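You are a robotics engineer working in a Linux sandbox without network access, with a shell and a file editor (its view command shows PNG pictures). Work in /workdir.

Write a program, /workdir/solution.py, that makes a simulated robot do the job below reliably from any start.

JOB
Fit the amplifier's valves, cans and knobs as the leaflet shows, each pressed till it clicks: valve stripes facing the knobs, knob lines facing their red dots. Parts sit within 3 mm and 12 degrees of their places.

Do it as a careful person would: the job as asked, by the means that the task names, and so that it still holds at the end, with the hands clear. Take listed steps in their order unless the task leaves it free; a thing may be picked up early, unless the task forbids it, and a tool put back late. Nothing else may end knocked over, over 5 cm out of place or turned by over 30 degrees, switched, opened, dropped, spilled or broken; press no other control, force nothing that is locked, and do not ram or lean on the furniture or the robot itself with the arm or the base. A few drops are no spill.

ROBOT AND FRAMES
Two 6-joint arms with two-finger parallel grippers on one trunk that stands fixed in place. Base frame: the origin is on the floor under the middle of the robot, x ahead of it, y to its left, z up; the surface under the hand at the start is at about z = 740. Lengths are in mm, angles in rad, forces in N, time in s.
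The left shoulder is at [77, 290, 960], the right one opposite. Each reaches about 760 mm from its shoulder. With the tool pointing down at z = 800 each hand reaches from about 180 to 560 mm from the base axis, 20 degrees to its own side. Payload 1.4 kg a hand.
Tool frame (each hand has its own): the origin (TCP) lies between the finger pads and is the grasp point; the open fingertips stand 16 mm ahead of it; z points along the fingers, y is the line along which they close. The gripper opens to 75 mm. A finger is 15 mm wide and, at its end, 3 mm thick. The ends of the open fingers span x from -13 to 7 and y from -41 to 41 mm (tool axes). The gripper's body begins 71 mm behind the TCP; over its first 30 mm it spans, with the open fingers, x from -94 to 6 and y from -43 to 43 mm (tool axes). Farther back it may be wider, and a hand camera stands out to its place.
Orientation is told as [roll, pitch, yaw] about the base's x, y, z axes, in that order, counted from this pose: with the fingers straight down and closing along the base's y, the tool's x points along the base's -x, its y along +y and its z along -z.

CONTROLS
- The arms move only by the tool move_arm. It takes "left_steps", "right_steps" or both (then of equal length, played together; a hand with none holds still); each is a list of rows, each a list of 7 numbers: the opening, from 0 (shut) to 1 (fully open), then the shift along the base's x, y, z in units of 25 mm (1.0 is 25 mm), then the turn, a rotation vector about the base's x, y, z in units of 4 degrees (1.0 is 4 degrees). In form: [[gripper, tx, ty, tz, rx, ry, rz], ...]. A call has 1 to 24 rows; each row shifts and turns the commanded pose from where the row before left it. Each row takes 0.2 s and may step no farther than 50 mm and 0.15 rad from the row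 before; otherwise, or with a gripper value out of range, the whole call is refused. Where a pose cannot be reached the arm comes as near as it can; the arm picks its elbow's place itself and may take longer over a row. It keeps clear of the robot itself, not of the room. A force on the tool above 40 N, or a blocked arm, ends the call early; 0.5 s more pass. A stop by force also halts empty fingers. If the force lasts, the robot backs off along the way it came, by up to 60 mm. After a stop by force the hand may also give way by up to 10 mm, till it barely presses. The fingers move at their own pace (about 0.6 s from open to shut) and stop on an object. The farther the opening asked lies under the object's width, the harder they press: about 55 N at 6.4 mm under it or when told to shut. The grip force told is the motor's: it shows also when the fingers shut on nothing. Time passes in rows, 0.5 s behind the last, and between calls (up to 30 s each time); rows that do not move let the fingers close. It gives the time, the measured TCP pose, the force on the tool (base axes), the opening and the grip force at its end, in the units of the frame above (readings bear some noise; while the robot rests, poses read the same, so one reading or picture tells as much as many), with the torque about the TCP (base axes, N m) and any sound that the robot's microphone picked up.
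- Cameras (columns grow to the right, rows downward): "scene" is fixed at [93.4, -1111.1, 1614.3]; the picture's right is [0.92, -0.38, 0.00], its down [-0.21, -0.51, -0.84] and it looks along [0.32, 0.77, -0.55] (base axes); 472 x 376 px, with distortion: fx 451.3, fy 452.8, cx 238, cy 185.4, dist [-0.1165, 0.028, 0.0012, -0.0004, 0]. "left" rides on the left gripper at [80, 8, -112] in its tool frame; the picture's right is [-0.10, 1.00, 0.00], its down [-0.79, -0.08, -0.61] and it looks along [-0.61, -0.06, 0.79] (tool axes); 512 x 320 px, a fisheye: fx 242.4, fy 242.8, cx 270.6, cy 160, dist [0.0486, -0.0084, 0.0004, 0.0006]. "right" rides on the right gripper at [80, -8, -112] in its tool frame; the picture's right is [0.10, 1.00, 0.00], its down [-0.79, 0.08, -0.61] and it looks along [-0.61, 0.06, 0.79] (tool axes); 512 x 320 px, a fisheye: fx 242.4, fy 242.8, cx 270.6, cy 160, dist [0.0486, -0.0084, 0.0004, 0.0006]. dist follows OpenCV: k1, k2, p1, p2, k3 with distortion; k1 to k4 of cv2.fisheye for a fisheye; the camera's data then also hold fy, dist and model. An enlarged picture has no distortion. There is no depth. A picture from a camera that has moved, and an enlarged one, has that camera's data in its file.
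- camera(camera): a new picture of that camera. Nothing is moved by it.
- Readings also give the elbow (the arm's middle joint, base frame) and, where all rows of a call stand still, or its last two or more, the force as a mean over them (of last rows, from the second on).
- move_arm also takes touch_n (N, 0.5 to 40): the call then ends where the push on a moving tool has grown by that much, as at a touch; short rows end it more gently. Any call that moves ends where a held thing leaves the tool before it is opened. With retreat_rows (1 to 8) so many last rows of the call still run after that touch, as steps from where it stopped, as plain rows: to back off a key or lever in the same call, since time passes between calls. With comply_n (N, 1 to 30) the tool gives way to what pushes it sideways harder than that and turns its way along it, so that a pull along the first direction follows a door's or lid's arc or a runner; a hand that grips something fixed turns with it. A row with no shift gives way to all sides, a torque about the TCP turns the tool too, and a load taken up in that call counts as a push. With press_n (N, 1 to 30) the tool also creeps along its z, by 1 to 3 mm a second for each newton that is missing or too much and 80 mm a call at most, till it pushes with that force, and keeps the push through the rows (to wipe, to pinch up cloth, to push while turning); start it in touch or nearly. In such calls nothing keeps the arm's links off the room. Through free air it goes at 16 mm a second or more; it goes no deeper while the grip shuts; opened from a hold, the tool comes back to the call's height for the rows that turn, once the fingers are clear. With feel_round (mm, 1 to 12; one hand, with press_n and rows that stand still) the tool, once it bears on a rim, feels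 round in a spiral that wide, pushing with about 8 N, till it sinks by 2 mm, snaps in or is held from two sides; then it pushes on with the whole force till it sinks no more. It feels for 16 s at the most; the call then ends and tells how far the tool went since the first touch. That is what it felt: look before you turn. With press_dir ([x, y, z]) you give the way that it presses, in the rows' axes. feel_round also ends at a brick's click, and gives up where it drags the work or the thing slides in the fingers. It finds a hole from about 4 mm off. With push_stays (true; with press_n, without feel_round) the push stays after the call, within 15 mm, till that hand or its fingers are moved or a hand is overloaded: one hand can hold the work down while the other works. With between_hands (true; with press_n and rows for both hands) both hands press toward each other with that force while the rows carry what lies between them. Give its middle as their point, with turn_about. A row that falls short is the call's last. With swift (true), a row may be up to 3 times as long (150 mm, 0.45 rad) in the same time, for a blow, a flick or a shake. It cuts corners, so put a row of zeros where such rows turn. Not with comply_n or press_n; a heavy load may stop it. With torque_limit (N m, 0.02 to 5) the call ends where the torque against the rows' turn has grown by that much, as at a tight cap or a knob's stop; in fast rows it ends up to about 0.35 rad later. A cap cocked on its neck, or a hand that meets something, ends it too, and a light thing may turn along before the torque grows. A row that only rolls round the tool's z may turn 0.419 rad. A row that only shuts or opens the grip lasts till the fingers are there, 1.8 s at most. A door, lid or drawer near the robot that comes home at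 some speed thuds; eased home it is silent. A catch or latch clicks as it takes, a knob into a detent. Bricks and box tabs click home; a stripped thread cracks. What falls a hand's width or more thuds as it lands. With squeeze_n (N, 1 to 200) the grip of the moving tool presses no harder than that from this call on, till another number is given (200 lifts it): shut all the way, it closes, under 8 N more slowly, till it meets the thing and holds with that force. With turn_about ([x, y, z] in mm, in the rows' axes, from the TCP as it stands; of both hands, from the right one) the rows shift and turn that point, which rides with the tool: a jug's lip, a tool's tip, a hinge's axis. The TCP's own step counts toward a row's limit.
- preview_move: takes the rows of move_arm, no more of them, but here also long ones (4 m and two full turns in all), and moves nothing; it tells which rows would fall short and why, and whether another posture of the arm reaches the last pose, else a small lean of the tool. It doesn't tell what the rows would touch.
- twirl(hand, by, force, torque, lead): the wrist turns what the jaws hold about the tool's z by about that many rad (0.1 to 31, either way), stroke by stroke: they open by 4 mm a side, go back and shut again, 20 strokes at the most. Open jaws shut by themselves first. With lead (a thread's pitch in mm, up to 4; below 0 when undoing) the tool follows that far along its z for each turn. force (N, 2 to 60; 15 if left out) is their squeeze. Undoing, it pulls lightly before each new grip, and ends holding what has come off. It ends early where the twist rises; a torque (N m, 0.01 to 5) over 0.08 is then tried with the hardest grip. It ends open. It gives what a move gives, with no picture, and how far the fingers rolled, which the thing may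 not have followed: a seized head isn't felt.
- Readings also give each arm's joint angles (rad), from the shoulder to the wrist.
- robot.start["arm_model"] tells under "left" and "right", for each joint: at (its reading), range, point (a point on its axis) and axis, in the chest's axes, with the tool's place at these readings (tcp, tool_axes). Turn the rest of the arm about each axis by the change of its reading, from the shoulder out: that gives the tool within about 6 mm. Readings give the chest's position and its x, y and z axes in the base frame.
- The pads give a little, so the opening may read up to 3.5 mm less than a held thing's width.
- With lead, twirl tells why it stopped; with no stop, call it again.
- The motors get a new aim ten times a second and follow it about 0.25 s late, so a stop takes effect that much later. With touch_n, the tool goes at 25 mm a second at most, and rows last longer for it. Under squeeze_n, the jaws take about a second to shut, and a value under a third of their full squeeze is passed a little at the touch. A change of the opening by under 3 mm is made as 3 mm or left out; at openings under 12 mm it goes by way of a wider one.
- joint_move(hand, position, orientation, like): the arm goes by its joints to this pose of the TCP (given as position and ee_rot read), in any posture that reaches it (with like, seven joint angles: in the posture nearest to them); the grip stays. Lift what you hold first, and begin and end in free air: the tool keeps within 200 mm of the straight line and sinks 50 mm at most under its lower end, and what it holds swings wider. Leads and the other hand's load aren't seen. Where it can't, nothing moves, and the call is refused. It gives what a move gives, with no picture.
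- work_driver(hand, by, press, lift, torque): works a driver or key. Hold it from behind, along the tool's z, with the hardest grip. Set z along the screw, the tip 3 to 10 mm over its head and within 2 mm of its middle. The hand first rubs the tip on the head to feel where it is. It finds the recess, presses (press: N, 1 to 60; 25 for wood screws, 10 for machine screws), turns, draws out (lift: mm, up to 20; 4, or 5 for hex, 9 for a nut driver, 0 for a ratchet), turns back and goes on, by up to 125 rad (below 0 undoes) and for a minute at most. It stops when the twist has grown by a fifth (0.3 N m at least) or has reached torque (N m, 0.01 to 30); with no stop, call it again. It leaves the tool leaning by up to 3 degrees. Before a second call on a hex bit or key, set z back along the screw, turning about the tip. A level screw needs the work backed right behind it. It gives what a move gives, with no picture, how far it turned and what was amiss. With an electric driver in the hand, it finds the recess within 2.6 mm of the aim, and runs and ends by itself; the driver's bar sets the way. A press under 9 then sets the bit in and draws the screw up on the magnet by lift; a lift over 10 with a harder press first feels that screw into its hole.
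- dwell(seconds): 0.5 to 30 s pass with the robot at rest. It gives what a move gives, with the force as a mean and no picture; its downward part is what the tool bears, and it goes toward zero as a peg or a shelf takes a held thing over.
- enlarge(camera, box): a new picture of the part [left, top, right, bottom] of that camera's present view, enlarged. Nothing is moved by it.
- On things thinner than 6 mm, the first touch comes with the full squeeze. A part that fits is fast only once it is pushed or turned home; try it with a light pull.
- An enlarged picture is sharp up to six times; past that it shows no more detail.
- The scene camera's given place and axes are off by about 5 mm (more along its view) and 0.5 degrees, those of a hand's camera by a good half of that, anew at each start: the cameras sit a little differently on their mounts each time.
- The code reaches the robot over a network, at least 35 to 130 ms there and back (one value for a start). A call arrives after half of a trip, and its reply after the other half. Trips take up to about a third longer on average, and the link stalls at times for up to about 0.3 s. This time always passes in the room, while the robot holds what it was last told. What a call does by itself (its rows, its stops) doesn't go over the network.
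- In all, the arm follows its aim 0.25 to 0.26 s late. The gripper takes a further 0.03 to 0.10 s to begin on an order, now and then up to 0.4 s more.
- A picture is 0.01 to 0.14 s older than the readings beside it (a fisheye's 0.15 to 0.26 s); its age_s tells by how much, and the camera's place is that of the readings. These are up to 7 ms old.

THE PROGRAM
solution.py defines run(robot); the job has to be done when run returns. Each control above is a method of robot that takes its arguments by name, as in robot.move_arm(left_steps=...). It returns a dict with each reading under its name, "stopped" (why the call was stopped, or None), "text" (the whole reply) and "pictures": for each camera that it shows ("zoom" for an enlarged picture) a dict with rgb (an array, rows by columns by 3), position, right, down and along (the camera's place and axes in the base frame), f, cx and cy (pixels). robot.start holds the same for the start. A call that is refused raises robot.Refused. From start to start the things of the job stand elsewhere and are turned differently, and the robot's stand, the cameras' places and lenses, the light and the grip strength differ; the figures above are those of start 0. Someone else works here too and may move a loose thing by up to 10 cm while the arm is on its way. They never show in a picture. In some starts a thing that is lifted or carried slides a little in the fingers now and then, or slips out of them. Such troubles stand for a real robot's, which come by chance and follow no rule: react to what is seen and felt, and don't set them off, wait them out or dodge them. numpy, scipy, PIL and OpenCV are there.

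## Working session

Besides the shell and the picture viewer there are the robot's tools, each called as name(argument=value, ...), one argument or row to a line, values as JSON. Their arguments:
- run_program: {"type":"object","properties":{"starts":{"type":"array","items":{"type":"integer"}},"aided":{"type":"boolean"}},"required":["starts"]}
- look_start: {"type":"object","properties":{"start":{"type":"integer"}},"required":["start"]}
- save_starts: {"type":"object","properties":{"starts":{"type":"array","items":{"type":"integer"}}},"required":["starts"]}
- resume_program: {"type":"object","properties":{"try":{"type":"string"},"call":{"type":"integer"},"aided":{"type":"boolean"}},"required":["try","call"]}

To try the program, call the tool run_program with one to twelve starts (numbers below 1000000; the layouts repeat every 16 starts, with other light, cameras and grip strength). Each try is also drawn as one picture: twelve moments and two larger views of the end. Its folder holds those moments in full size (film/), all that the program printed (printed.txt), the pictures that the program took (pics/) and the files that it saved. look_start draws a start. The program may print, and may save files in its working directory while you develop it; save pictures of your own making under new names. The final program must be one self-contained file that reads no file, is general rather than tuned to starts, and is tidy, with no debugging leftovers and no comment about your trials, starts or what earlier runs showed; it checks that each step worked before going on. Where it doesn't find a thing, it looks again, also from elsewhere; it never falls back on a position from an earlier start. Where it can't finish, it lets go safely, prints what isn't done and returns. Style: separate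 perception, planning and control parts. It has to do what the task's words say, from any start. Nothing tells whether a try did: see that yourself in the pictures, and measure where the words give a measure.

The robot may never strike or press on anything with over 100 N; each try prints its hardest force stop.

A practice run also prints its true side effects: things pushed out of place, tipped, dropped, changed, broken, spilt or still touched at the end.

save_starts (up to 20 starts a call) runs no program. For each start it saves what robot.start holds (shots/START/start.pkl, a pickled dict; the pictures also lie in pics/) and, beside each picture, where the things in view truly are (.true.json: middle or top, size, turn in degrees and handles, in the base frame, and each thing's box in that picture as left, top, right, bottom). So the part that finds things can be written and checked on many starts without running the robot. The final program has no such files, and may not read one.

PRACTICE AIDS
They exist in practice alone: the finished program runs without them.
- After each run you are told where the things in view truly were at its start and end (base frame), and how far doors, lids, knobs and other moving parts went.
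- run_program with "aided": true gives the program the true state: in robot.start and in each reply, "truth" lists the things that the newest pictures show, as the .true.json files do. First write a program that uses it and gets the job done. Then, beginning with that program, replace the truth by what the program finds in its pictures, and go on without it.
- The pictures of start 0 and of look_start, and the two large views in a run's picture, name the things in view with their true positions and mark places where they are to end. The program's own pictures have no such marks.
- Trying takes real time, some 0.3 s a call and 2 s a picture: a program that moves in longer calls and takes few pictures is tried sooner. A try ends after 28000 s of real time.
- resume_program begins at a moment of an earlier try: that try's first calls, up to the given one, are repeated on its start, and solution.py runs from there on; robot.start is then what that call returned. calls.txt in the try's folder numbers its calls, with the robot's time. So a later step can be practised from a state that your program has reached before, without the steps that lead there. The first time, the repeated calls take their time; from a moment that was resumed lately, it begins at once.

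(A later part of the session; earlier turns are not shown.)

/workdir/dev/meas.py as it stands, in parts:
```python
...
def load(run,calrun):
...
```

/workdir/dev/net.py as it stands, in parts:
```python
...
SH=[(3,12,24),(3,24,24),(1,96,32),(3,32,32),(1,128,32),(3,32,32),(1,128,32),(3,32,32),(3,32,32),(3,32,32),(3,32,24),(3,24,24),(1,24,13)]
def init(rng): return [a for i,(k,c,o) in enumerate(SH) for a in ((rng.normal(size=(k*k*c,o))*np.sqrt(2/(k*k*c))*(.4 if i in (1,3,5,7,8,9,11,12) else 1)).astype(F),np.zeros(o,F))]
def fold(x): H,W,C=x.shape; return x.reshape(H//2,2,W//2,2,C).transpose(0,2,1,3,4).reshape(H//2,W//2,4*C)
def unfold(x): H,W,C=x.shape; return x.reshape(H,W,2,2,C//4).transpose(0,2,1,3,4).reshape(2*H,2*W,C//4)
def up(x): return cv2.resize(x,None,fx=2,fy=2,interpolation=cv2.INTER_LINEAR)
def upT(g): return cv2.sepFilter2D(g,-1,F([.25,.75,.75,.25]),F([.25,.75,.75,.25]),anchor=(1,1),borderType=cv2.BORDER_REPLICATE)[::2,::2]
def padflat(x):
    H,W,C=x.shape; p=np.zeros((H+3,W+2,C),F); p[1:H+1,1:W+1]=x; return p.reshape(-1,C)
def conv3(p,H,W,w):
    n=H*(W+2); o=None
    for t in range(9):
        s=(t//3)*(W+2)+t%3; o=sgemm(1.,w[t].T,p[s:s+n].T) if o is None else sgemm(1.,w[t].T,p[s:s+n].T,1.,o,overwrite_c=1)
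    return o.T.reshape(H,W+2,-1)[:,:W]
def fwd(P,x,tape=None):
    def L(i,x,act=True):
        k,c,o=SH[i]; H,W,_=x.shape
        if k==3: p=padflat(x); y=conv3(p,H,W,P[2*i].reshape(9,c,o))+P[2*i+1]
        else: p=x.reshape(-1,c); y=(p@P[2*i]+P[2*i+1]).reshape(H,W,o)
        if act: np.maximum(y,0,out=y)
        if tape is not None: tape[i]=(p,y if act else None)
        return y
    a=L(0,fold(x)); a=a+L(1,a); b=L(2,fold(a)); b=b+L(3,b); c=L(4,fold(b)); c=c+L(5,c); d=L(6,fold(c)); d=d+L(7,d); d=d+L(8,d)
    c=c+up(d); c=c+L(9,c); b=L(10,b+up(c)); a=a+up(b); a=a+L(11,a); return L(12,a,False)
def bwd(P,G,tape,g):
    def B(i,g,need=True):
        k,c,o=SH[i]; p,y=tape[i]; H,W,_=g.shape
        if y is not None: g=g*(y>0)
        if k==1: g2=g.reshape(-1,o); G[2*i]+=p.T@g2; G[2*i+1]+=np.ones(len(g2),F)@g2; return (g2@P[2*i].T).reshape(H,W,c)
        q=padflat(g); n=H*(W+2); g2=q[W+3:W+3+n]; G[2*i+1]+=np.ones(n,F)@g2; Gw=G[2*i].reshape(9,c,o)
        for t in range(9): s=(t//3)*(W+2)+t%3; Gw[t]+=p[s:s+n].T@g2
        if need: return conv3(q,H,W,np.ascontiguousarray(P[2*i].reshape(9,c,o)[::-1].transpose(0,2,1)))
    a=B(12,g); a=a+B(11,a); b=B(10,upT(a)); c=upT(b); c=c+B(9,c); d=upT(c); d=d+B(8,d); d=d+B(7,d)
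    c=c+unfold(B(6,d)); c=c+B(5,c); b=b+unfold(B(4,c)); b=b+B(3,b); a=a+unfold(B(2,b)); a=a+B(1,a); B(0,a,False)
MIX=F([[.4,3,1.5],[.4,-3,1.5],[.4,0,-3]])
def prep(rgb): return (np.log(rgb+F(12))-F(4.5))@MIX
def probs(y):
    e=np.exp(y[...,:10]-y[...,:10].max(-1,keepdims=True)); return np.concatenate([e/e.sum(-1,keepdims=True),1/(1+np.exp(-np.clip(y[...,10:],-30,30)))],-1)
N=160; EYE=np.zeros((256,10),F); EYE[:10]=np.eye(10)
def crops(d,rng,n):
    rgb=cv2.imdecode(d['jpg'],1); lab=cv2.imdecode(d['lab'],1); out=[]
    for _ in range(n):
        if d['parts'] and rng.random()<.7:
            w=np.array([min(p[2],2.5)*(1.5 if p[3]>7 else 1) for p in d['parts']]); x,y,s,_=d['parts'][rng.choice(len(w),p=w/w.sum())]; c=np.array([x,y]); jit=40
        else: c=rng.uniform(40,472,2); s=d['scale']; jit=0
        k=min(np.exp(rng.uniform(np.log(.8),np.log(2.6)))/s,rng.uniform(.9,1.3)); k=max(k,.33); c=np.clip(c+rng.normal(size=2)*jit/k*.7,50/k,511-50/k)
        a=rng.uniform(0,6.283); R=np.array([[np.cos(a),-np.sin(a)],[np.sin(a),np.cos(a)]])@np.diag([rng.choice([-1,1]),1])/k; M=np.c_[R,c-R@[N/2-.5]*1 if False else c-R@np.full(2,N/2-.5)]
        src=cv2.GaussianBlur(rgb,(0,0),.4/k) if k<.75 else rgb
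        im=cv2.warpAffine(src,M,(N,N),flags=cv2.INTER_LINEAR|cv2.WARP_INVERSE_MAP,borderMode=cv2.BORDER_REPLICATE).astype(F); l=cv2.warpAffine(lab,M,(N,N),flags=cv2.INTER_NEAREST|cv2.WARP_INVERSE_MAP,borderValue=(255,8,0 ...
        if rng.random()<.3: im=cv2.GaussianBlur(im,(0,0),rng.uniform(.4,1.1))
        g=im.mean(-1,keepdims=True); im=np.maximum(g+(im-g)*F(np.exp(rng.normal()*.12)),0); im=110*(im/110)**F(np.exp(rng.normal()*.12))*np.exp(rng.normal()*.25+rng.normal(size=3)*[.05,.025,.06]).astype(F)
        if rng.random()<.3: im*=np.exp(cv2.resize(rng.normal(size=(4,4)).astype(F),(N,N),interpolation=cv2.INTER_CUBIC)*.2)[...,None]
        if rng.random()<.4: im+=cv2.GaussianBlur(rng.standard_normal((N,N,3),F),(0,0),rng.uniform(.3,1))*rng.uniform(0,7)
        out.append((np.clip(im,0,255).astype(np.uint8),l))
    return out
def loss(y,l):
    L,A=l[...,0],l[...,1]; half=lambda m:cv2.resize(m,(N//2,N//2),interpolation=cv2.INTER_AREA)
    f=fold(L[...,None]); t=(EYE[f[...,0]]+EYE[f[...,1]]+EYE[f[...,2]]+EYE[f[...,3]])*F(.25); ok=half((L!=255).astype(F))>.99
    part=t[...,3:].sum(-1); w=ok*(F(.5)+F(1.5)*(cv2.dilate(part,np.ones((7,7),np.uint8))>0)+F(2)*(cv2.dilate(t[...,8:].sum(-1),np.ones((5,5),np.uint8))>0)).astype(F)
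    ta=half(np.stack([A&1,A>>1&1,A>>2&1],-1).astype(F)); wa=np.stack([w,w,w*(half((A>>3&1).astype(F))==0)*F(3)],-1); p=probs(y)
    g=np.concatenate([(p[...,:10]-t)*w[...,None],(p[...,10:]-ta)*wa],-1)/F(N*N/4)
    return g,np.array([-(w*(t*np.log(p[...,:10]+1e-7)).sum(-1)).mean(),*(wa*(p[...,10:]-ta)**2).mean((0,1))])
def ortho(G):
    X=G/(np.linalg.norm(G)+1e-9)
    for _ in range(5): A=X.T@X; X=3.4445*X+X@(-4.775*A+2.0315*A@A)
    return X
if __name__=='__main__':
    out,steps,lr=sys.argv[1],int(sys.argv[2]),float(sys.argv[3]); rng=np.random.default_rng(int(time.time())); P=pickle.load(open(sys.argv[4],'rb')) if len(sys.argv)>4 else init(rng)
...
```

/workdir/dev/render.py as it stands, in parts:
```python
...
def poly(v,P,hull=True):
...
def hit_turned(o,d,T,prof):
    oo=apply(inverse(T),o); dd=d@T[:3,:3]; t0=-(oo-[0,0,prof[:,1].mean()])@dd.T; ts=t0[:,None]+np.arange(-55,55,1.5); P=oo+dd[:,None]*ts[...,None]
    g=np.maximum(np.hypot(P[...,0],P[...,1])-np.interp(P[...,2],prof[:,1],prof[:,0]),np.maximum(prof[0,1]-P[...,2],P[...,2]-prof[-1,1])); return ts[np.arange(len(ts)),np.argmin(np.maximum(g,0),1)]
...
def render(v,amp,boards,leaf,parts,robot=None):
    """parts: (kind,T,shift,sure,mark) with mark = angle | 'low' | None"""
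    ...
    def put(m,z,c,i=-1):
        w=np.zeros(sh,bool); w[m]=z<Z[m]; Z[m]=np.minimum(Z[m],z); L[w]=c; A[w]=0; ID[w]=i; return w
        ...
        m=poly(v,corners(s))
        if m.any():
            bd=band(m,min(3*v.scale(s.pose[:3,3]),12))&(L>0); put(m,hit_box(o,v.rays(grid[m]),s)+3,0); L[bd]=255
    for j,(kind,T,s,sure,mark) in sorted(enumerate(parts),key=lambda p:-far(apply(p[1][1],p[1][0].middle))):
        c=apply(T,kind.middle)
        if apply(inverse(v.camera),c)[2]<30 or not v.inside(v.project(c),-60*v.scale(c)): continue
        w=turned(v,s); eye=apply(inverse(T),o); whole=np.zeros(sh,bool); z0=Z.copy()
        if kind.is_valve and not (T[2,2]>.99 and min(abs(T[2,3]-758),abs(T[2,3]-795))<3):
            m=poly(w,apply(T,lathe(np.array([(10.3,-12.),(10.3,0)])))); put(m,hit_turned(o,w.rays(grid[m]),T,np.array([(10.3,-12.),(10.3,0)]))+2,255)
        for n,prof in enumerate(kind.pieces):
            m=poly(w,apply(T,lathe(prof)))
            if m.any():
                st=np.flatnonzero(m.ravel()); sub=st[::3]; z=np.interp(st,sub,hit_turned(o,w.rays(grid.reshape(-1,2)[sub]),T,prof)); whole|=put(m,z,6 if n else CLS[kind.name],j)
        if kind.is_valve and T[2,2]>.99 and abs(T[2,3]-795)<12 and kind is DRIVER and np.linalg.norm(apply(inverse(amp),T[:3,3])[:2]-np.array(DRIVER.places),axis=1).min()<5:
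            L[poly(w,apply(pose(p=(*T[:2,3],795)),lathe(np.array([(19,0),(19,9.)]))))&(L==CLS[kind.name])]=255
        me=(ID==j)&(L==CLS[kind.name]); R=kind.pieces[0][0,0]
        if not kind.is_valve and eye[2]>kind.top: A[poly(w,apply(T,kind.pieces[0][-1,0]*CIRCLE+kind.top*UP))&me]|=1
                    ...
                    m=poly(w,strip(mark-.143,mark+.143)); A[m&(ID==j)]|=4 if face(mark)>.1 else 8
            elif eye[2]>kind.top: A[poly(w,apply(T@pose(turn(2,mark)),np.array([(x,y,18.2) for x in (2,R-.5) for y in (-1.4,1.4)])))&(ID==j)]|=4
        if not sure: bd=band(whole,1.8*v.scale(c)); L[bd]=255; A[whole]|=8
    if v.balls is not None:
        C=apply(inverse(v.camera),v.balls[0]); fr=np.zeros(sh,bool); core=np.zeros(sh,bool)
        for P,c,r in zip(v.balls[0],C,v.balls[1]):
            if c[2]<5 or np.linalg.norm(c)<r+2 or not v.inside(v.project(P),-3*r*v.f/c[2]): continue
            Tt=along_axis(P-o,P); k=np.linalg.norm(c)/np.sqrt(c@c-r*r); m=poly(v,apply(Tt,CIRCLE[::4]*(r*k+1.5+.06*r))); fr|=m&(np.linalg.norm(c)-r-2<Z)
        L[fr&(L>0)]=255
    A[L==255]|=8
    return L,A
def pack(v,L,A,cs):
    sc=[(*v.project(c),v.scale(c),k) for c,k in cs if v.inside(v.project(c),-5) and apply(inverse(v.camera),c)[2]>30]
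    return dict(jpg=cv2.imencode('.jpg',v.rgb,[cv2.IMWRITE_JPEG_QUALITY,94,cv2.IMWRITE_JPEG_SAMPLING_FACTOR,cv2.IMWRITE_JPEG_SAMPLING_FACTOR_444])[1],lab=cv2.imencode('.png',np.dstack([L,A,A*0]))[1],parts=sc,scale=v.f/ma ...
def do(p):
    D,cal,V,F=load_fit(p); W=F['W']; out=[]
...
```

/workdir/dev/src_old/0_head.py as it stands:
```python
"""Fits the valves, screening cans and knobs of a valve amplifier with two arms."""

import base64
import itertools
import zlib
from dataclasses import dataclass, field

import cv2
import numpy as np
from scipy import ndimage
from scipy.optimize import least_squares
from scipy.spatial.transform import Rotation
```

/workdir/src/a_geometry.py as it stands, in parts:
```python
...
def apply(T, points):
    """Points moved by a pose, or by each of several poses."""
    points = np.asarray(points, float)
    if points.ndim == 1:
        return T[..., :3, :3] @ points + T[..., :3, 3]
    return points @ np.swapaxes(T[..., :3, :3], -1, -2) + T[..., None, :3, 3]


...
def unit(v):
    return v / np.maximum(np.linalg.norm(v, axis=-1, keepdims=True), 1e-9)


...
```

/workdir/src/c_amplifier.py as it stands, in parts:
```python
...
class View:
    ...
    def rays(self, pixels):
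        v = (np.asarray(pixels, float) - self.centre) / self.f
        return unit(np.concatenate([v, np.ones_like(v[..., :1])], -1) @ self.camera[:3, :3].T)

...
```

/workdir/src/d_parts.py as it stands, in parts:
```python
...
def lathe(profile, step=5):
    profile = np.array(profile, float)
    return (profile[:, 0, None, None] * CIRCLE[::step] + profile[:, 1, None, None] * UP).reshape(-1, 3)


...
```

```bash
cd /workdir; python - <<'E'
r=open('dev/render.py').read()
r=r.replace("""            m=poly(w,apply(T,lathe(np.array([(10.3,-12.),(10.3,0)])))); put(m,hit_turned(o,w.rays(grid[m]),T,np.array([(10.3,-12.),(10.3,0)]))+2,255)""",
"""            m=poly(w,apply(T,lathe(np.array([(10.3,-12.),(10.3,0)])))); L[m&(L>0)]=255""")
r=r.replace("""        L[fr&(L>0)]=255
""","""        L[fr&(L>0)]=255
        for P in v.balls[0][:50].reshape(2,25,3).tolist()+v.balls[0][70:120].reshape(2,25,3).tolist():
            P=np.array(P)
            for ids in ([0,2,7,16,19,17,14,11,8,5,3],[17,19,22,20]):
                Q=P[ids]; m=poly(v,Q); n=unit(np.cross(Q[1]-Q[0],Q[2]-Q[0]) if len(ids)==4 else np.cross(P[16]-P[0],P[14]-P[2])); dd=v.rays(grid[m])@n; t=(Q.mean(0)-o)@n/np.where(abs(dd)<1e-3,1e-3,dd)
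                w=np.zeros(sh,bool); w[m]=np.clip(t,np.linalg.norm(Q-o,axis=1).min(),np.linalg.norm(Q-o,axis=1).max())<Z[m]-6; L[w]=0; A[w]=0
""")
r=r.replace("    A[L==255]|=8","    A[L==255]=8")
open('dev/render.py','w').write(r)
n=open('dev/net.py').read()
head=n[:n.index('def init(rng)')]; mid=n[n.index('MIX='):n.index("if __name__")]
open('dev/net.py','w').write(head+'''def init(rng):
    P=[]
    for i,(k,c,o) in enumerate(SH): P+=[(rng.normal(size=(k*k*c,o))*np.sqrt(1/(k*k*c))*(.2 if i==12 else 1)).astype(F),np.zeros(o,F),np.ones(o,F)]
    P[-2][:]=[2,0,0]+[-2]*7+[-3,-3,-5]; return P
def fold(x): *B,H,W,C=x.shape; return x.reshape(-1,H//2,2,W//2,2,C).transpose(0,1,3,2,4,5).reshape(*B,H//2,W//2,4*C)
def unfold(x): B,H,W,C=x.shape; return x.reshape(B,H,W,2,2,C//4).transpose(0,1,3,2,4,5).reshape(B,2*H,2*W,C//4)
def up(x): return np.array([cv2.resize(a,None,fx=2,fy=2,interpolation=cv2.INTER_LINEAR) for a in x])
def upT(g): return np.array([cv2.sepFilter2D(a,-1,F([.25,.75,.75,.25]),F([.25,.75,.75,.25]),anchor=(1,1),borderType=cv2.BORDER_REPLICATE)[::2,::2] for a in g])
def padflat(x):
    H,W,C=x.shape; p=np.zeros((H+3,W+2,C),F); p[1:H+1,1:W+1]=x; return p.reshape(-1,C)
def conv3(p,H,W,w):
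    n=H*(W+2); o=None
    for t in range(9):
        s=(t//3)*(W+2)+t%3; o=sgemm(1.,w[t].T,p[s:s+n].T) if o is None else sgemm(1.,w[t].T,p[s:s+n].T,1.,o,overwrite_c=1)
    return o.T.reshape(H,W+2,-1)[:,:W]
def csum(x): x=x.reshape(-1,x.shape[-1]*x.shape[-2]); return np.ones(len(x),F)@x
def cmean(x): return csum(x).reshape(x.shape[-2:]).sum(0)/F(x.size//x.shape[-1])
def cdot(a,b): s=a.shape; return np.einsum('ij,ij->j',a.reshape(-1,s[-1]*s[-2]),b.reshape(-1,s[-1]*s[-2])).reshape(s[-2:]).sum(0)/F(a.size//s[-1])
def row(v,x): return np.ascontiguousarray(np.broadcast_to(v.astype(F),x.shape[-2:]))
def fwd(P,x,tape):
    def L(i,x):
        k,c,o=SH[i]; B,H,W,_=x.shape; w,beta,gam=P[3*i:3*i+3]
        if k==3: p=[padflat(a) for a in x]; z=np.array([conv3(a,H,W,w.reshape(9,c,o)) for a in p])
        else: p=x.reshape(-1,c); z=(p@w).reshape(B,H,W,o)
        if i==12: tape[i]=(p,); return z+beta
        m=cmean(z); z-=row(m,z); v=cdot(z,z); s=1/np.sqrt(v+F(1e-4)); y=z*row(s*gam,z); y+=row(beta,z); np.maximum(y,0,out=y); tape[i]=(p,z,y,s,m,v); return y
    a=L(0,fold(x)); a=a+L(1,a); b=L(2,fold(a)); b=b+L(3,b); c=L(4,fold(b)); c=c+L(5,c); d=L(6,fold(c)); d=d+L(7,d); d=d+L(8,d)
    c=c+up(d); c=c+L(9,c); b=L(10,b+up(c)); a=a+up(b); a=a+L(11,a); return L(12,a)
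def bwd(P,tape,g):
    G=[p*0 for p in P]
    def B(i,g,need=True):
        k,c,o=SH[i]; p=tape[i][0]; Bn,H,W,_=g.shape; w,beta,gam=P[3*i:3*i+3]; n=F(Bn*H*W)
        if i==12: G[3*i+1]=cmean(g)*n
        else:
            _,z,y,s,_,_=tape[i]; g=g*(y>0); m=cmean(g); d=cdot(g,z)*s; G[3*i+1]=m*n; G[3*i+2]=d*n; g-=row(m,g); z*=row(d*s,g); g-=z; g*=row(s*gam,g)
        if k==1: g2=g.reshape(-1,o); G[3*i]=p.T@g2; return (g2@w.T).reshape(Bn,H,W,c)
        Gw=G[3*i].reshape(9,c,o); wT=np.ascontiguousarray(w.reshape(9,c,o)[::-1].transpose(0,2,1)); out=[]; n=H*(W+2)
        for a,pp in zip(g,p):
            q=padflat(a); g2=q[W+3:W+3+n]
            for t in range(9): s=(t//3)*(W+2)+t%3; Gw[t]+=pp[s:s+n].T@g2
            if need: out.append(conv3(q,H,W,wT))
        return np.array(out)
    a=B(12,g); a=a+B(11,a); b=B(10,upT(a)); c=upT(b); c=c+B(9,c); d=upT(c); d=d+B(8,d); d=d+B(7,d)
    c=c+unfold(B(6,d)); c=c+B(5,c); b=b+unfold(B(4,c)); b=b+B(3,b); a=a+unfold(B(2,b)); a=a+B(1,a); B(0,a,False); return G
def folded(P,S):
    Q=[]
    for i in range(13):
        w,b,g=P[3*i:3*i+3]
        if i<12: m,v=S[i][0],S[i][1]-S[i][0]**2; k=g/np.sqrt(v+1e-4); w,b=w*k,b-m*k
        Q+=[w.astype(F),b.astype(F)]
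    return Q
'''+mid.replace("def crops(d,rng,n):","def crops(d,rng,n,at=None):").replace("""        else: c=rng.uniform(40,472,2); s=d['scale']; jit=0
""","""        else: c=rng.uniform(40,472,2); s=d['scale']; jit=0
        if at is not None: c,s,jit=at[0],at[1],25
""").replace("out.append((np.clip(im,0,255).astype(np.uint8),l))","out.append((np.clip(im,0,255).astype(np.uint8),l,d,(c,s)))").replace("np.log(2.6)","np.log(2.3)").replace("rng.random()<.7:","rng.random()<.62:").replace("(F(.5)+F(1.5)*","(F(.8)+F(1.2)*")+'''def worker(pipe,seed):
    rng=np.random.default_rng(seed); buf=[]; hard=[]; run=1.
    while True:
        while len(buf)<200:
            if len(hard)>50 and rng.random()<.5: d,at=hard.pop(rng.integers(len(hard))); buf+=crops(d,rng,1,at)
            else: buf+=crops(D[rng.integers(len(D))],rng,3)
        C=[buf.pop(rng.integers(len(buf))) for _ in range(8)]; P=pipe.recv(); tape={}; y=fwd(P,np.array([prep(c[0]) for c in C]),tape); g,ls=zip(*[loss(a,c[1]) for a,c in zip(y,C)])
        for c,l in zip(C,ls):
            run*=1.002 if l[0]>run else .9995
            if l[0]>run and len(hard)<400: hard.append(c[2:])
        S=[np.array([tape[i][4],tape[i][5]+tape[i][4]**2]) for i in range(12)]; pipe.send((bwd(P,tape,np.array(g,F)),np.mean(ls,0),S))
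if __name__=='__main__':
    import multiprocessing as mp
    out,steps,lr=sys.argv[1],int(sys.argv[2]),float(sys.argv[3]); rng=np.random.default_rng(int(time.time())); P=pickle.load(open(sys.argv[4]+'.raw','rb')) if len(sys.argv)>4 else init(rng)
    D=[d for f in sorted(glob.glob('/workdir/train/*.pkl')) for d in pickle.load(open(f,'rb'))]; print(len(D),sum(p.size for p in P),flush=True); pipes=[]
    for k in range(2): a,b=mp.Pipe(); mp.Process(target=worker,args=(b,rng.integers(1e9)),daemon=True).start(); pipes.append(a)
    M=[p*0 for p in P]; V=[p*0 for p in P]; acc=0; t0=time.time(); S=None
    for it in range(1,steps+1):
        for a in pipes: a.send(P)
        R=[a.recv() for a in pipes]; G=[a+b for a,b in zip(R[0][0],R[1][0])]; acc=acc+(R[0][1]+R[1][1])/2; s=[(a+b)/2 for a,b in zip(R[0][2],R[1][2])]; S=s if S is None else [.985*a+.015*b for a,b in zip(S,s)]
        r=lr*max(min(it/100,1,(1-(it+150)/steps)/.75),0); nrm=np.sqrt(sum((g*g).sum() for g in G)); run=nrm if it==1 else .98*run+.02*min(nrm,2*run); k=min(1,1.3*run/nrm)
        for i,(p,g,m,v) in enumerate(zip(P,G,M,V)):
            g=g*F(k); m*=.92; m+=.08*g
            if p.ndim==2 and i<36: p*=1-r*.03; p-=r*ortho(.92*m+.08*g)
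            else: v*=.99; v+=.01*g*g; p-=r*.3*m/(np.sqrt(v/(1-.99**it))+1e-8)
        if it%500==0: print(it,round(time.time()-t0),(acc/500).round(4),flush=True); acc=0; pickle.dump(P,open(out+'.raw','wb')); pickle.dump(folded(P,S),open(out,'wb'))
''')
E
pkill -f net.py; SRC=/workdir/dev/src_old python dev/render.py '/workdir/runs/01[67]*/data.pkl'; nohup python dev/net.py dev/net2.pkl 5000 0.015 > dev/net2.log 2>&1 &
sleep 400; cat /workdir/dev/net2.log
```

```text
1056 78258
500 91 [0.9038 0.0369 0.0165 0.0057]
1000 178 [0.642  0.0297 0.0168 0.0053]
1500 269 [0.5454 0.0256 0.0136 0.0046]
2000 356 [0.4824 0.0223 0.0134 0.0042]
```

```bash
cd /workdir; ls -la src dev | head -100; tail -5 dev/net2.log; ps aux | grep net.py | head
```

```text
dev:
total 63816
drwxr-xr-x  4 agent agent     4096 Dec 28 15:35 .
drwxr-xr-x 10 agent agent     4096 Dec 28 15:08 ..
drwxr-xr-x  2 agent agent     4096 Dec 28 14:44 __pycache__
-rw-r--r--  1 agent agent   138698 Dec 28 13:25 ba.pkl
-rw-r--r--  1 agent agent   422751 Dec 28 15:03 ba2.pkl
-rw-r--r--  1 agent agent     6536 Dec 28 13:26 base.py
-rw-r--r--  1 agent agent      736 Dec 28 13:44 cal_005_start1.pkl
-rw-r--r--  1 agent agent      736 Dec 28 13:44 cal_007_start13.pkl
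-rw-r--r--  1 agent agent      736 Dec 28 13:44 cal_007_start2.pkl
-rw-r--r--  1 agent agent     2292 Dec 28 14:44 collect.py
-rw-r--r--  1 agent agent     2325 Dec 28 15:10 data.py
-rw-r--r--  1 agent agent     6152 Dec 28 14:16 exp.py
-rw-r--r--  1 agent agent     1166 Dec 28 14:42 fitlib.py
-rw-r--r--  1 agent agent 58221691 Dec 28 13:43 fits.pkl
-rw-r--r--  1 agent agent     2479 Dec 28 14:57 label1.py
-rw-r--r--  1 agent agent     5046 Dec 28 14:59 label2.py
-rw-r--r--  1 agent agent     1948 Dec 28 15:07 label3.py
-rw-r--r--  1 agent agent    38992 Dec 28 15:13 layouts.pkl
-rw-r--r--  1 agent agent     4817 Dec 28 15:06 legacy.py
-rw-r--r--  1 agent agent     1568 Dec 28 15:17 lib.py
-rw-r--r--  1 agent agent  5315606 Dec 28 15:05 lin.pkl
-rw-r--r--  1 agent agent     4884 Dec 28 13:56 meas.py
-rw-r--r--  1 agent agent      437 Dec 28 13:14 mont.py
-rw-r--r--  1 agent agent     8746 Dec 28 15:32 net.py
-rw-r--r--  1 agent agent      789 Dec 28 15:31 net1.log
-rw-r--r--  1 agent agent   312581 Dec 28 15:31 net1.pkl
-rw-r--r--  1 agent agent      360 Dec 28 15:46 net2.log
-rw-r--r--  1 agent agent   312581 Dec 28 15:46 net2.pkl
-rw-r--r--  1 agent agent   314431 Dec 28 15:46 net2.pkl.raw
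-rw-r--r--  1 agent agent      738 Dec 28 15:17 pack.py
-rw-r--r--  1 agent agent     8156 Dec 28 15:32 render.py
-rw-r--r--  1 agent agent     1000 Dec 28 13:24 sheet.py
-rw-r--r--  1 agent agent      921 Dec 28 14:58 show1.py
drwxr-xr-x  2 agent agent     4096 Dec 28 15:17 src_old
-rw-r--r--  1 agent agent     1274 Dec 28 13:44 t10.py
-rw-r--r--  1 agent agent      437 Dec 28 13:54 t11.py
-rw-r--r--  1 agent agent     1365 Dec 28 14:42 t12.py
-rw-r--r--  1 agent agent      140 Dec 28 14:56 t13.py
-rw-r--r--  1 agent agent      335 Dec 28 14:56 t14.py
-rw-r--r--  1 agent agent     1072 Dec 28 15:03 t15.py
-rw-r--r--  1 agent agent     2978 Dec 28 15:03 t16.py
-rw-r--r--  1 agent agent     2729 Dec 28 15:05 t17.py
-rw-r--r--  1 agent agent     1689 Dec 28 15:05 t18.py
-rw-r--r--  1 agent agent     1395 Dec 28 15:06 t19.py
-rw-r--r--  1 agent agent      848 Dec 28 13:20 t2.py
-rw-r--r--  1 agent agent      866 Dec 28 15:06 t20.py
-rw-r--r--  1 agent agent      316 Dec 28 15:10 t21.py
-rw-r--r--  1 agent agent      549 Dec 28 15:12 t22.py
-rw-r--r--  1 agent agent      938 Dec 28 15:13 t23.py
-rw-r--r--  1 agent agent     2136 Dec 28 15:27 t24.py
-rw-r--r--  1 agent agent      242 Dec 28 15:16 t25.py
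-rw-r--r--  1 agent agent      682 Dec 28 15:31 t26.py
-rw-r--r--  1 agent agent      525 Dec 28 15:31 t27.py
-rw-r--r--  1 agent agent      857 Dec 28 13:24 t3.py
-rw-r--r--  1 agent agent     4152 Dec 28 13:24 t4.py
-rw-r--r--  1 agent agent     1780 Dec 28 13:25 t5.py
-rw-r--r--  1 agent agent     2522 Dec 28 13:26 t6.py
-rw-r--r--  1 agent agent      804 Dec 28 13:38 t7.py
-rw-r--r--  1 agent agent      385 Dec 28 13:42 t8.py
-rw-r--r--  1 agent agent      651 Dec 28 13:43 t9.py
-rw-r--r--  1 agent agent     1386 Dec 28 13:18 t_kin.py

src:
total 152
drwxr-xr-x  2 agent agent  4096 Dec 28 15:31 .
drwxr-xr-x 10 agent agent  4096 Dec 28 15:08 ..
-rw-r--r--  1 agent agent   341 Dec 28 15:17 0_head.py
-rw-r--r--  1 agent agent  6255 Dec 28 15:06 a_geometry.py
-rw-r--r--  1 agent agent  5313 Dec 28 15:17 b_things.py
-rw-r--r--  1 agent agent 13335 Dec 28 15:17 c_amplifier.py
-rw-r--r--  1 agent agent 17572 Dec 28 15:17 d_parts.py
-rw-r--r--  1 agent agent 18157 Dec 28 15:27 e_planning.py
-rw-r--r--  1 agent agent  6642 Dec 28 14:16 f_control.py
-rw-r--r--  1 agent agent 60411 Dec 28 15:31 z_weights.py
2500 444 [0.4376 0.0197 0.0113 0.004 ]
3000 530 [0.4088 0.0189 0.0107 0.0041]
3500 618 [0.3834 0.0186 0.0099 0.0039]
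4000 703 [0.3587 0.0175 0.0093 0.0038]
4500 787 [0.3268 0.0144 0.0087 0.0034]
agent     4037  0.0  0.0   4320  2684 ?        S    15:47   0:00 grep net.py
```

```bash
cd /workdir; cat src/0_head.py src/a_geometry.py src/b_things.py
```

```text
"""Fits the valves, screening cans and knobs of a valve amplifier with two arms."""

import base64
import functools
import io
import itertools
import lzma
from dataclasses import dataclass, field

import cv2
import numpy as np
from scipy import ndimage
from scipy.optimize import least_squares
from scipy.spatial.transform import Rotation


# ======================================================================================
# Geometry and kinematics (mm, rad, base frame; a pose is a 4 x 4 matrix)
# ======================================================================================

HANDS = ("left", "right")
SIDE = {"left": 1.0, "right": -1.0}
OTHER = {"left": "right", "right": "left"}
UP = np.array([0.0, 0.0, 1.0])
TOOL_DOWN = np.diag([-1.0, 1.0, -1.0])
FULL_OPENING = 75.0
JOINT_LOW = np.array([-2.583, -1.536, 0.035, -1.536, 0.035, -2.059])
JOINT_HIGH = np.array([3.019, 2.059, 3.054, 1.536, 3.107, 2.059])
JOINT_STIFFNESS = np.array([80.0, 80.0, 80.0, 10.0, 10.0, 10.0])  # N m / rad
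DEG = np.pi / 180


def turn(axis, angle):
    """Rotation matrices about the coordinate axis 0, 1 or 2."""
    angle = np.asarray(angle, float)
    i, j = (axis + 1) % 3, (axis + 2) % 3
    R = np.zeros(angle.shape + (3, 3))
    R[..., axis, axis] = 1
    R[..., i, i] = R[..., j, j] = np.cos(angle)
    R[..., j, i] = np.sin(angle)
    R[..., i, j] = -R[..., j, i]
    return R


def rotation(vector):
    return cv2.Rodrigues(np.asarray(vector, float))[0]


def rotation_vector(R):
    return Rotation.from_matrix(R).as_rotvec()


def pose(R=np.eye(3), p=(0.0, 0.0, 0.0)):
    R, p = np.asarray(R, float), np.asarray(p, float)
    T = np.zeros(np.broadcast_shapes(R.shape[:-2], p.shape[:-1]) + (4, 4))
    T[..., :3, :3], T[..., :3, 3], T[..., 3, 3] = R, p, 1
    return T


def inverse(T):
    R = np.swapaxes(T[..., :3, :3], -1, -2)
    return pose(R, -(R @ T[..., :3, 3:])[..., 0])


def apply(T, points):
    """Points moved by a pose, or by each of several poses."""
    points = np.asarray(points, float)
    if points.ndim == 1:
        return T[..., :3, :3] @ points + T[..., :3, 3]
    return points @ np.swapaxes(T[..., :3, :3], -1, -2) + T[..., None, :3, 3]


def shifted(T, by):
    return pose(T[..., :3, :3], T[..., :3, 3] + by)


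def nudged(T, x):
    """T shifted by x[:3] and turned by x[3:] along its own axes."""
    return T @ pose(rotation(x[3:6]), x[:3])


def difference(A, B):
    """The nudge that takes A to B."""
    D = inverse(A) @ B
    return np.concatenate([D[..., :3, 3], rotation_vector(D[..., :3, :3])], -1)


def distance(A, B):
    """Shift and turn between two poses."""
    d = difference(A, B)
    return np.linalg.norm(d[..., :3], axis=-1), np.linalg.norm(d[..., 3:], axis=-1)


def straight(A, B, step, step_turn=0.1):
    """Evenly spaced poses after A up to B."""
    far, angle = distance(A, B)
    count = max(1, int(np.ceil(max(far / step, angle / step_turn))))
    d = difference(A, B)
    return np.array([nudged(A, d * k / count) for k in range(1, count + 1)])


def unit(v):
    return v / np.maximum(np.linalg.norm(v, axis=-1, keepdims=True), 1e-9)


def wrapped(angle):
    return (angle + np.pi) % (2 * np.pi) - np.pi


def along_axis(axis, origin, toward=(1.0, 0.01, 0.02)):
    """A pose with its z along axis and its x as near to `toward` as can be."""
    z = unit(np.asarray(axis, float))
    y = unit(np.cross(z, toward))
    return pose(np.stack([np.cross(y, z), y, z], -1), origin)


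def arm_chain(hand, q):
    """Tool pose, joint origins and joint axes at the joint angles q (..., 6)."""
    s = SIDE[hand]
    q = np.asarray(q, float)
    turret = turn(2, -s * q[..., 0])
    upper = turret @ turn(1, q[..., 1])
    fore = upper @ turn(1, q[..., 2] - np.pi / 2)
    wrist = fore @ turn(1, q[..., 3])
    neck = wrist @ turn(2, s * (q[..., 4] - np.pi / 2))
    flange = neck @ turn(0, -s * q[..., 5])
    points = [np.broadcast_to([60.0, 300 * s, 960.0], q.shape[:-1] + (3,))]
    for R, link in ((turret, (20, 0, 0)), (upper, (0, 0, 264)), (fore, (245, 0, 60)),
                    (wrist, (74, 0, 0)), (neck, (0, 0, 0))):
        points.append(points[-1] + R @ np.array(link, float))
    pitch = turret[..., 1]
    axes = [-s * turret[..., 2], pitch, pitch, pitch, s * wrist[..., 2], -s * neck[..., 0]]
    tool = pose(flange @ turn(1, np.pi / 2), points[-1] + flange @ np.array([166.3, 0, -44]))
    return tool, np.stack(points, -2), np.stack(axes, -2)


def forward(hand, q):
    return arm_chain(hand, q)[0]


def jacobian(hand, q):
    """The tool's shift (m) and turn for each joint, 6 x 6."""
    tool, points, axes = arm_chain(hand, q)
    return np.vstack([np.cross(axes, (tool[:3, 3] - points) / 1000).T, axes.T])


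def backward(hand, T):
    """Joint angles for tool poses, and how far they keep from the arm's limits."""
    s = SIDE[hand]
    R = T[..., :3, :3]
    wrist = T[..., :3, 3] - R @ np.array([44, 0, 166.3]) - np.array([60, 300 * s, 960])
    heading = np.arctan2(wrist[..., 1], wrist[..., 0])
    R = turn(2, -heading) @ R
    pitch = wrapped(np.arctan2(-R[..., 2, 2], R[..., 0, 2]) - np.pi / 2) + np.pi / 2
    swing = np.arcsin(np.clip(R[..., 1, 2], -1, 1))
    top = np.sin(pitch)[..., None] * R[..., 0, :] + np.cos(pitch)[..., None] * R[..., 2, :]
    roll = np.arctan2(top[..., 1], -top[..., 0])
    out = np.hypot(wrist[..., 0], wrist[..., 1]) - 20 - 74 * np.cos(pitch)
    high = wrist[..., 2] + 74 * np.sin(pitch)
    reach, upper, fore = np.hypot(out, high), 264.0, np.hypot(245, 60)
    lead = np.arccos(np.clip((upper**2 + reach**2 - fore**2) / (2 * upper * reach), -1, 1))
    bend = np.arccos(np.clip((reach**2 - upper**2 - fore**2) / (2 * upper * fore), -1, 1))
    shoulder = np.arctan2(out, high) - lead
    elbow = bend + np.arctan2(60, 245)
    q = np.stack([-s * heading, shoulder, elbow, pitch - shoulder - elbow + np.pi / 2,
                  np.pi / 2 + s * swing, -s * roll], -1)
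    margin = np.minimum(np.minimum(q - JOINT_LOW, JOINT_HIGH - q).min(-1), (bend - 0.2) / 2)
    return q, margin


def sag(hand, q):
    """How far each joint bends under the arm's own weight."""
    tool, points, axes = arm_chain(hand, q)
    lever = apply(tool, (-42, 0, -150))[..., None, :] - points
    return np.sum(np.cross(lever, -UP) * axes, -1) * np.array([0, 1.3, 0, 7.1, 26, 10]) * DEG / 1000


def camera_mount(hand):
    """The nominal pose of a hand's camera in its tool frame."""
    along = unit(np.array([-80, -8 * SIDE[hand], 103.5]))
    right = unit(np.cross(along, UP))
    return pose(np.stack([right, np.cross(along, right), along], 1), (79.8, 7.5 * SIDE[hand], -111.6))


# ======================================================================================
# The things of the job
# ======================================================================================

TABLE_Z = 740.0
BOARD_Z = 758.0
PLATE_Z = 795.0
SOCKETS = ((0, 62), (-108, -4), (108, -4), (-40, -6), (40, -6))
DIALS = ((0, -68, 21), (-82, -70, 16.5), (82, -70, 16.5))


# What the segmenter tells apart: ten exclusive classes, then three features.
_, BOARD, LEAFLET, BROWN_BASE, BLACK_BASE, RED_BASE, GLASS, METAL, BLACK_KNOB, RED_KNOB, TOP, BOTTOM, MARK = range(13)


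@dataclass(eq=False)
class Kind:
    """A turned part. Its z is its axis, with z = 0 at the face that sits on the plate,
    and its x points to its stripe or line."""
    name: str
    label: int          # the class of its first piece; a second one is glass
    pieces: tuple       # the profile of each convex piece, as rows of radius and height
    drums: tuple        # (radius, from height, to height) of cylinders that enclose it
    grips: tuple        # heights at which the fingers may hold it
    places: tuple       # where it belongs on the plate
    facing: float       # where its x must point on the plate, or None
    rim: float          # its height above the seat when it stands on what it should go on
    hover: float        # from this height it is clear of all that it goes on

    @property
    def top(self):
        return self.drums[-1][2]

    @property
    def middle(self):
        return np.array([0, 0, self.top / 2])

    @property
    def width(self):
        return 2 * max(radius for radius, _, _ in self.drums)

    @property
    def is_valve(self):
        return len(self.pieces) > 1

    def width_at(self, height):
        radii, heights = np.vstack(self.pieces).T
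        return 2 * np.max([np.interp(height + d, heights, radii) for d in (-5, 0, 5)], 0)


def valve(name, label, base, bulb, grips, places, hover):
    bulb = np.array(bulb, float)
    return Kind(name, label, (np.array([(15, 0), (15, base)], float), bulb),
                ((10, -14, 0), (15.3, 0, base), (bulb[:, 0].max(), base, bulb[-1, 1])),
                grips, places, -np.pi / 2, 14, hover)


def knob(name, label, radius, places):
    profile = np.array([(radius, 0), (radius, 17), (radius - 1, 18)], float)
    return Kind(name, label, (profile,), ((radius, 0, 18),), (5, 9, 13), places, np.pi / 2, 12, 17)


RECTIFIER = valve("rectifier valve", BROWN_BASE, 20,
                  [(13.5, 20), (19.5, 42), (19.5, 52), (14.3, 75), (10, 81), (5, 83.4), (0, 84)], (10, 47), SOCKETS[:1], 16)
POWER = valve("power valve", BLACK_BASE, 20,
              [(14.7, 23), (14.7, 72), (12.7, 79), (7.4, 84.1), (0, 86)], (10, 34, 62), SOCKETS[1:3], 16)
DRIVER = valve("driver valve", RED_BASE, 18,
               [(13.5, 21), (13.5, 48), (11.7, 54), (6.8, 58.4), (0, 60)], (9, 29, 41), SOCKETS[3:], 26)
CAN = Kind("screening can", METAL, (np.array([(22, 0), (22, 66), (20, 69)], float),), ((22, 0, 69),),
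           (12, 34, 55), SOCKETS[3:], None, 10, 63)
VOLUME = knob("volume knob", BLACK_KNOB, 17, (DIALS[0][:2],))
TONE = knob("tone knob", RED_KNOB, 12.5, (DIALS[1][:2], DIALS[2][:2]))
KINDS = (RECTIFIER, POWER, DRIVER, CAN, VOLUME, TONE)


@dataclass(eq=False)
class Part:
    kind: Kind
    pose: np.ndarray
    marked: bool = False    # whether the x of its pose is known to point to its mark
    watched: np.ndarray = field(default_factory=lambda: np.zeros(360))  # how well each degree round it was seen

    @property
    def middle(self):
        return apply(self.pose, self.kind.middle)


@dataclass(eq=False)
class Solid:
    """A box, or a cylinder about its z, given by its middle and its half sizes."""
    pose: np.ndarray
    half: tuple
    round: bool = False

    def distance(self, points):
        x, y, z = np.abs(np.tensordot(self.pose[:3, :3].T, points - self.pose[:3, 3], (1, -1)))
        gaps = [np.hypot(x, y) - self.half[0]] if self.round else [x - self.half[0], y - self.half[1]]
        gaps.append(z - self.half[2])
        return np.sqrt(sum(np.maximum(gap, 0)**2 for gap in gaps)) + np.minimum(np.max(gaps, 0), 0)


def box(T, low, high):
    low, high = np.array(low, float), np.array(high, float)
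    return Solid(T @ pose(p=(low + high) / 2), (high - low) / 2)


def drum(T, radius, low, high):
    return Solid(T @ pose(p=(0, 0, (low + high) / 2)), (radius, radius, (high - low) / 2), True)


def part_solids(kind, T):
    return [drum(T, *size) for size in kind.drums]


def amplifier_solids(T):
    solids = [box(T, (-152, -101, -55), (152, 101, 0))]
    solids += [box(T, (x - 39, 37, 0), (x + 39, 97, 58)) for x in (-92.5, 92.5)]
    solids += [drum(T @ pose(p=(x, y, 0)), 19, 0, 10) for x, y in DRIVER.places]
    return solids + [drum(T @ pose(p=(x, y, 0)), 4, 0, 15) for x, y, _ in DIALS]


def board_solid(T):
    return box(T, (-65, -100, -18), (65, 100, 0))


def leaflet_sheet(T):
    """The pose of the middle of the leaflet's leaning sheet, from that of its foot."""
    return T @ pose(turn(0, -np.arctan2(134, 265)), (0, -29.5, 132.5))


def leaflet_solid(T):
    return box(leaflet_sheet(T), (-211, -1, -149), (211, 14, 150))


def seat(kind, place, amplifier):
    """The pose of a part that is home."""
    return amplifier @ pose(turn(2, kind.facing or 0.0), (*place, 0))
```

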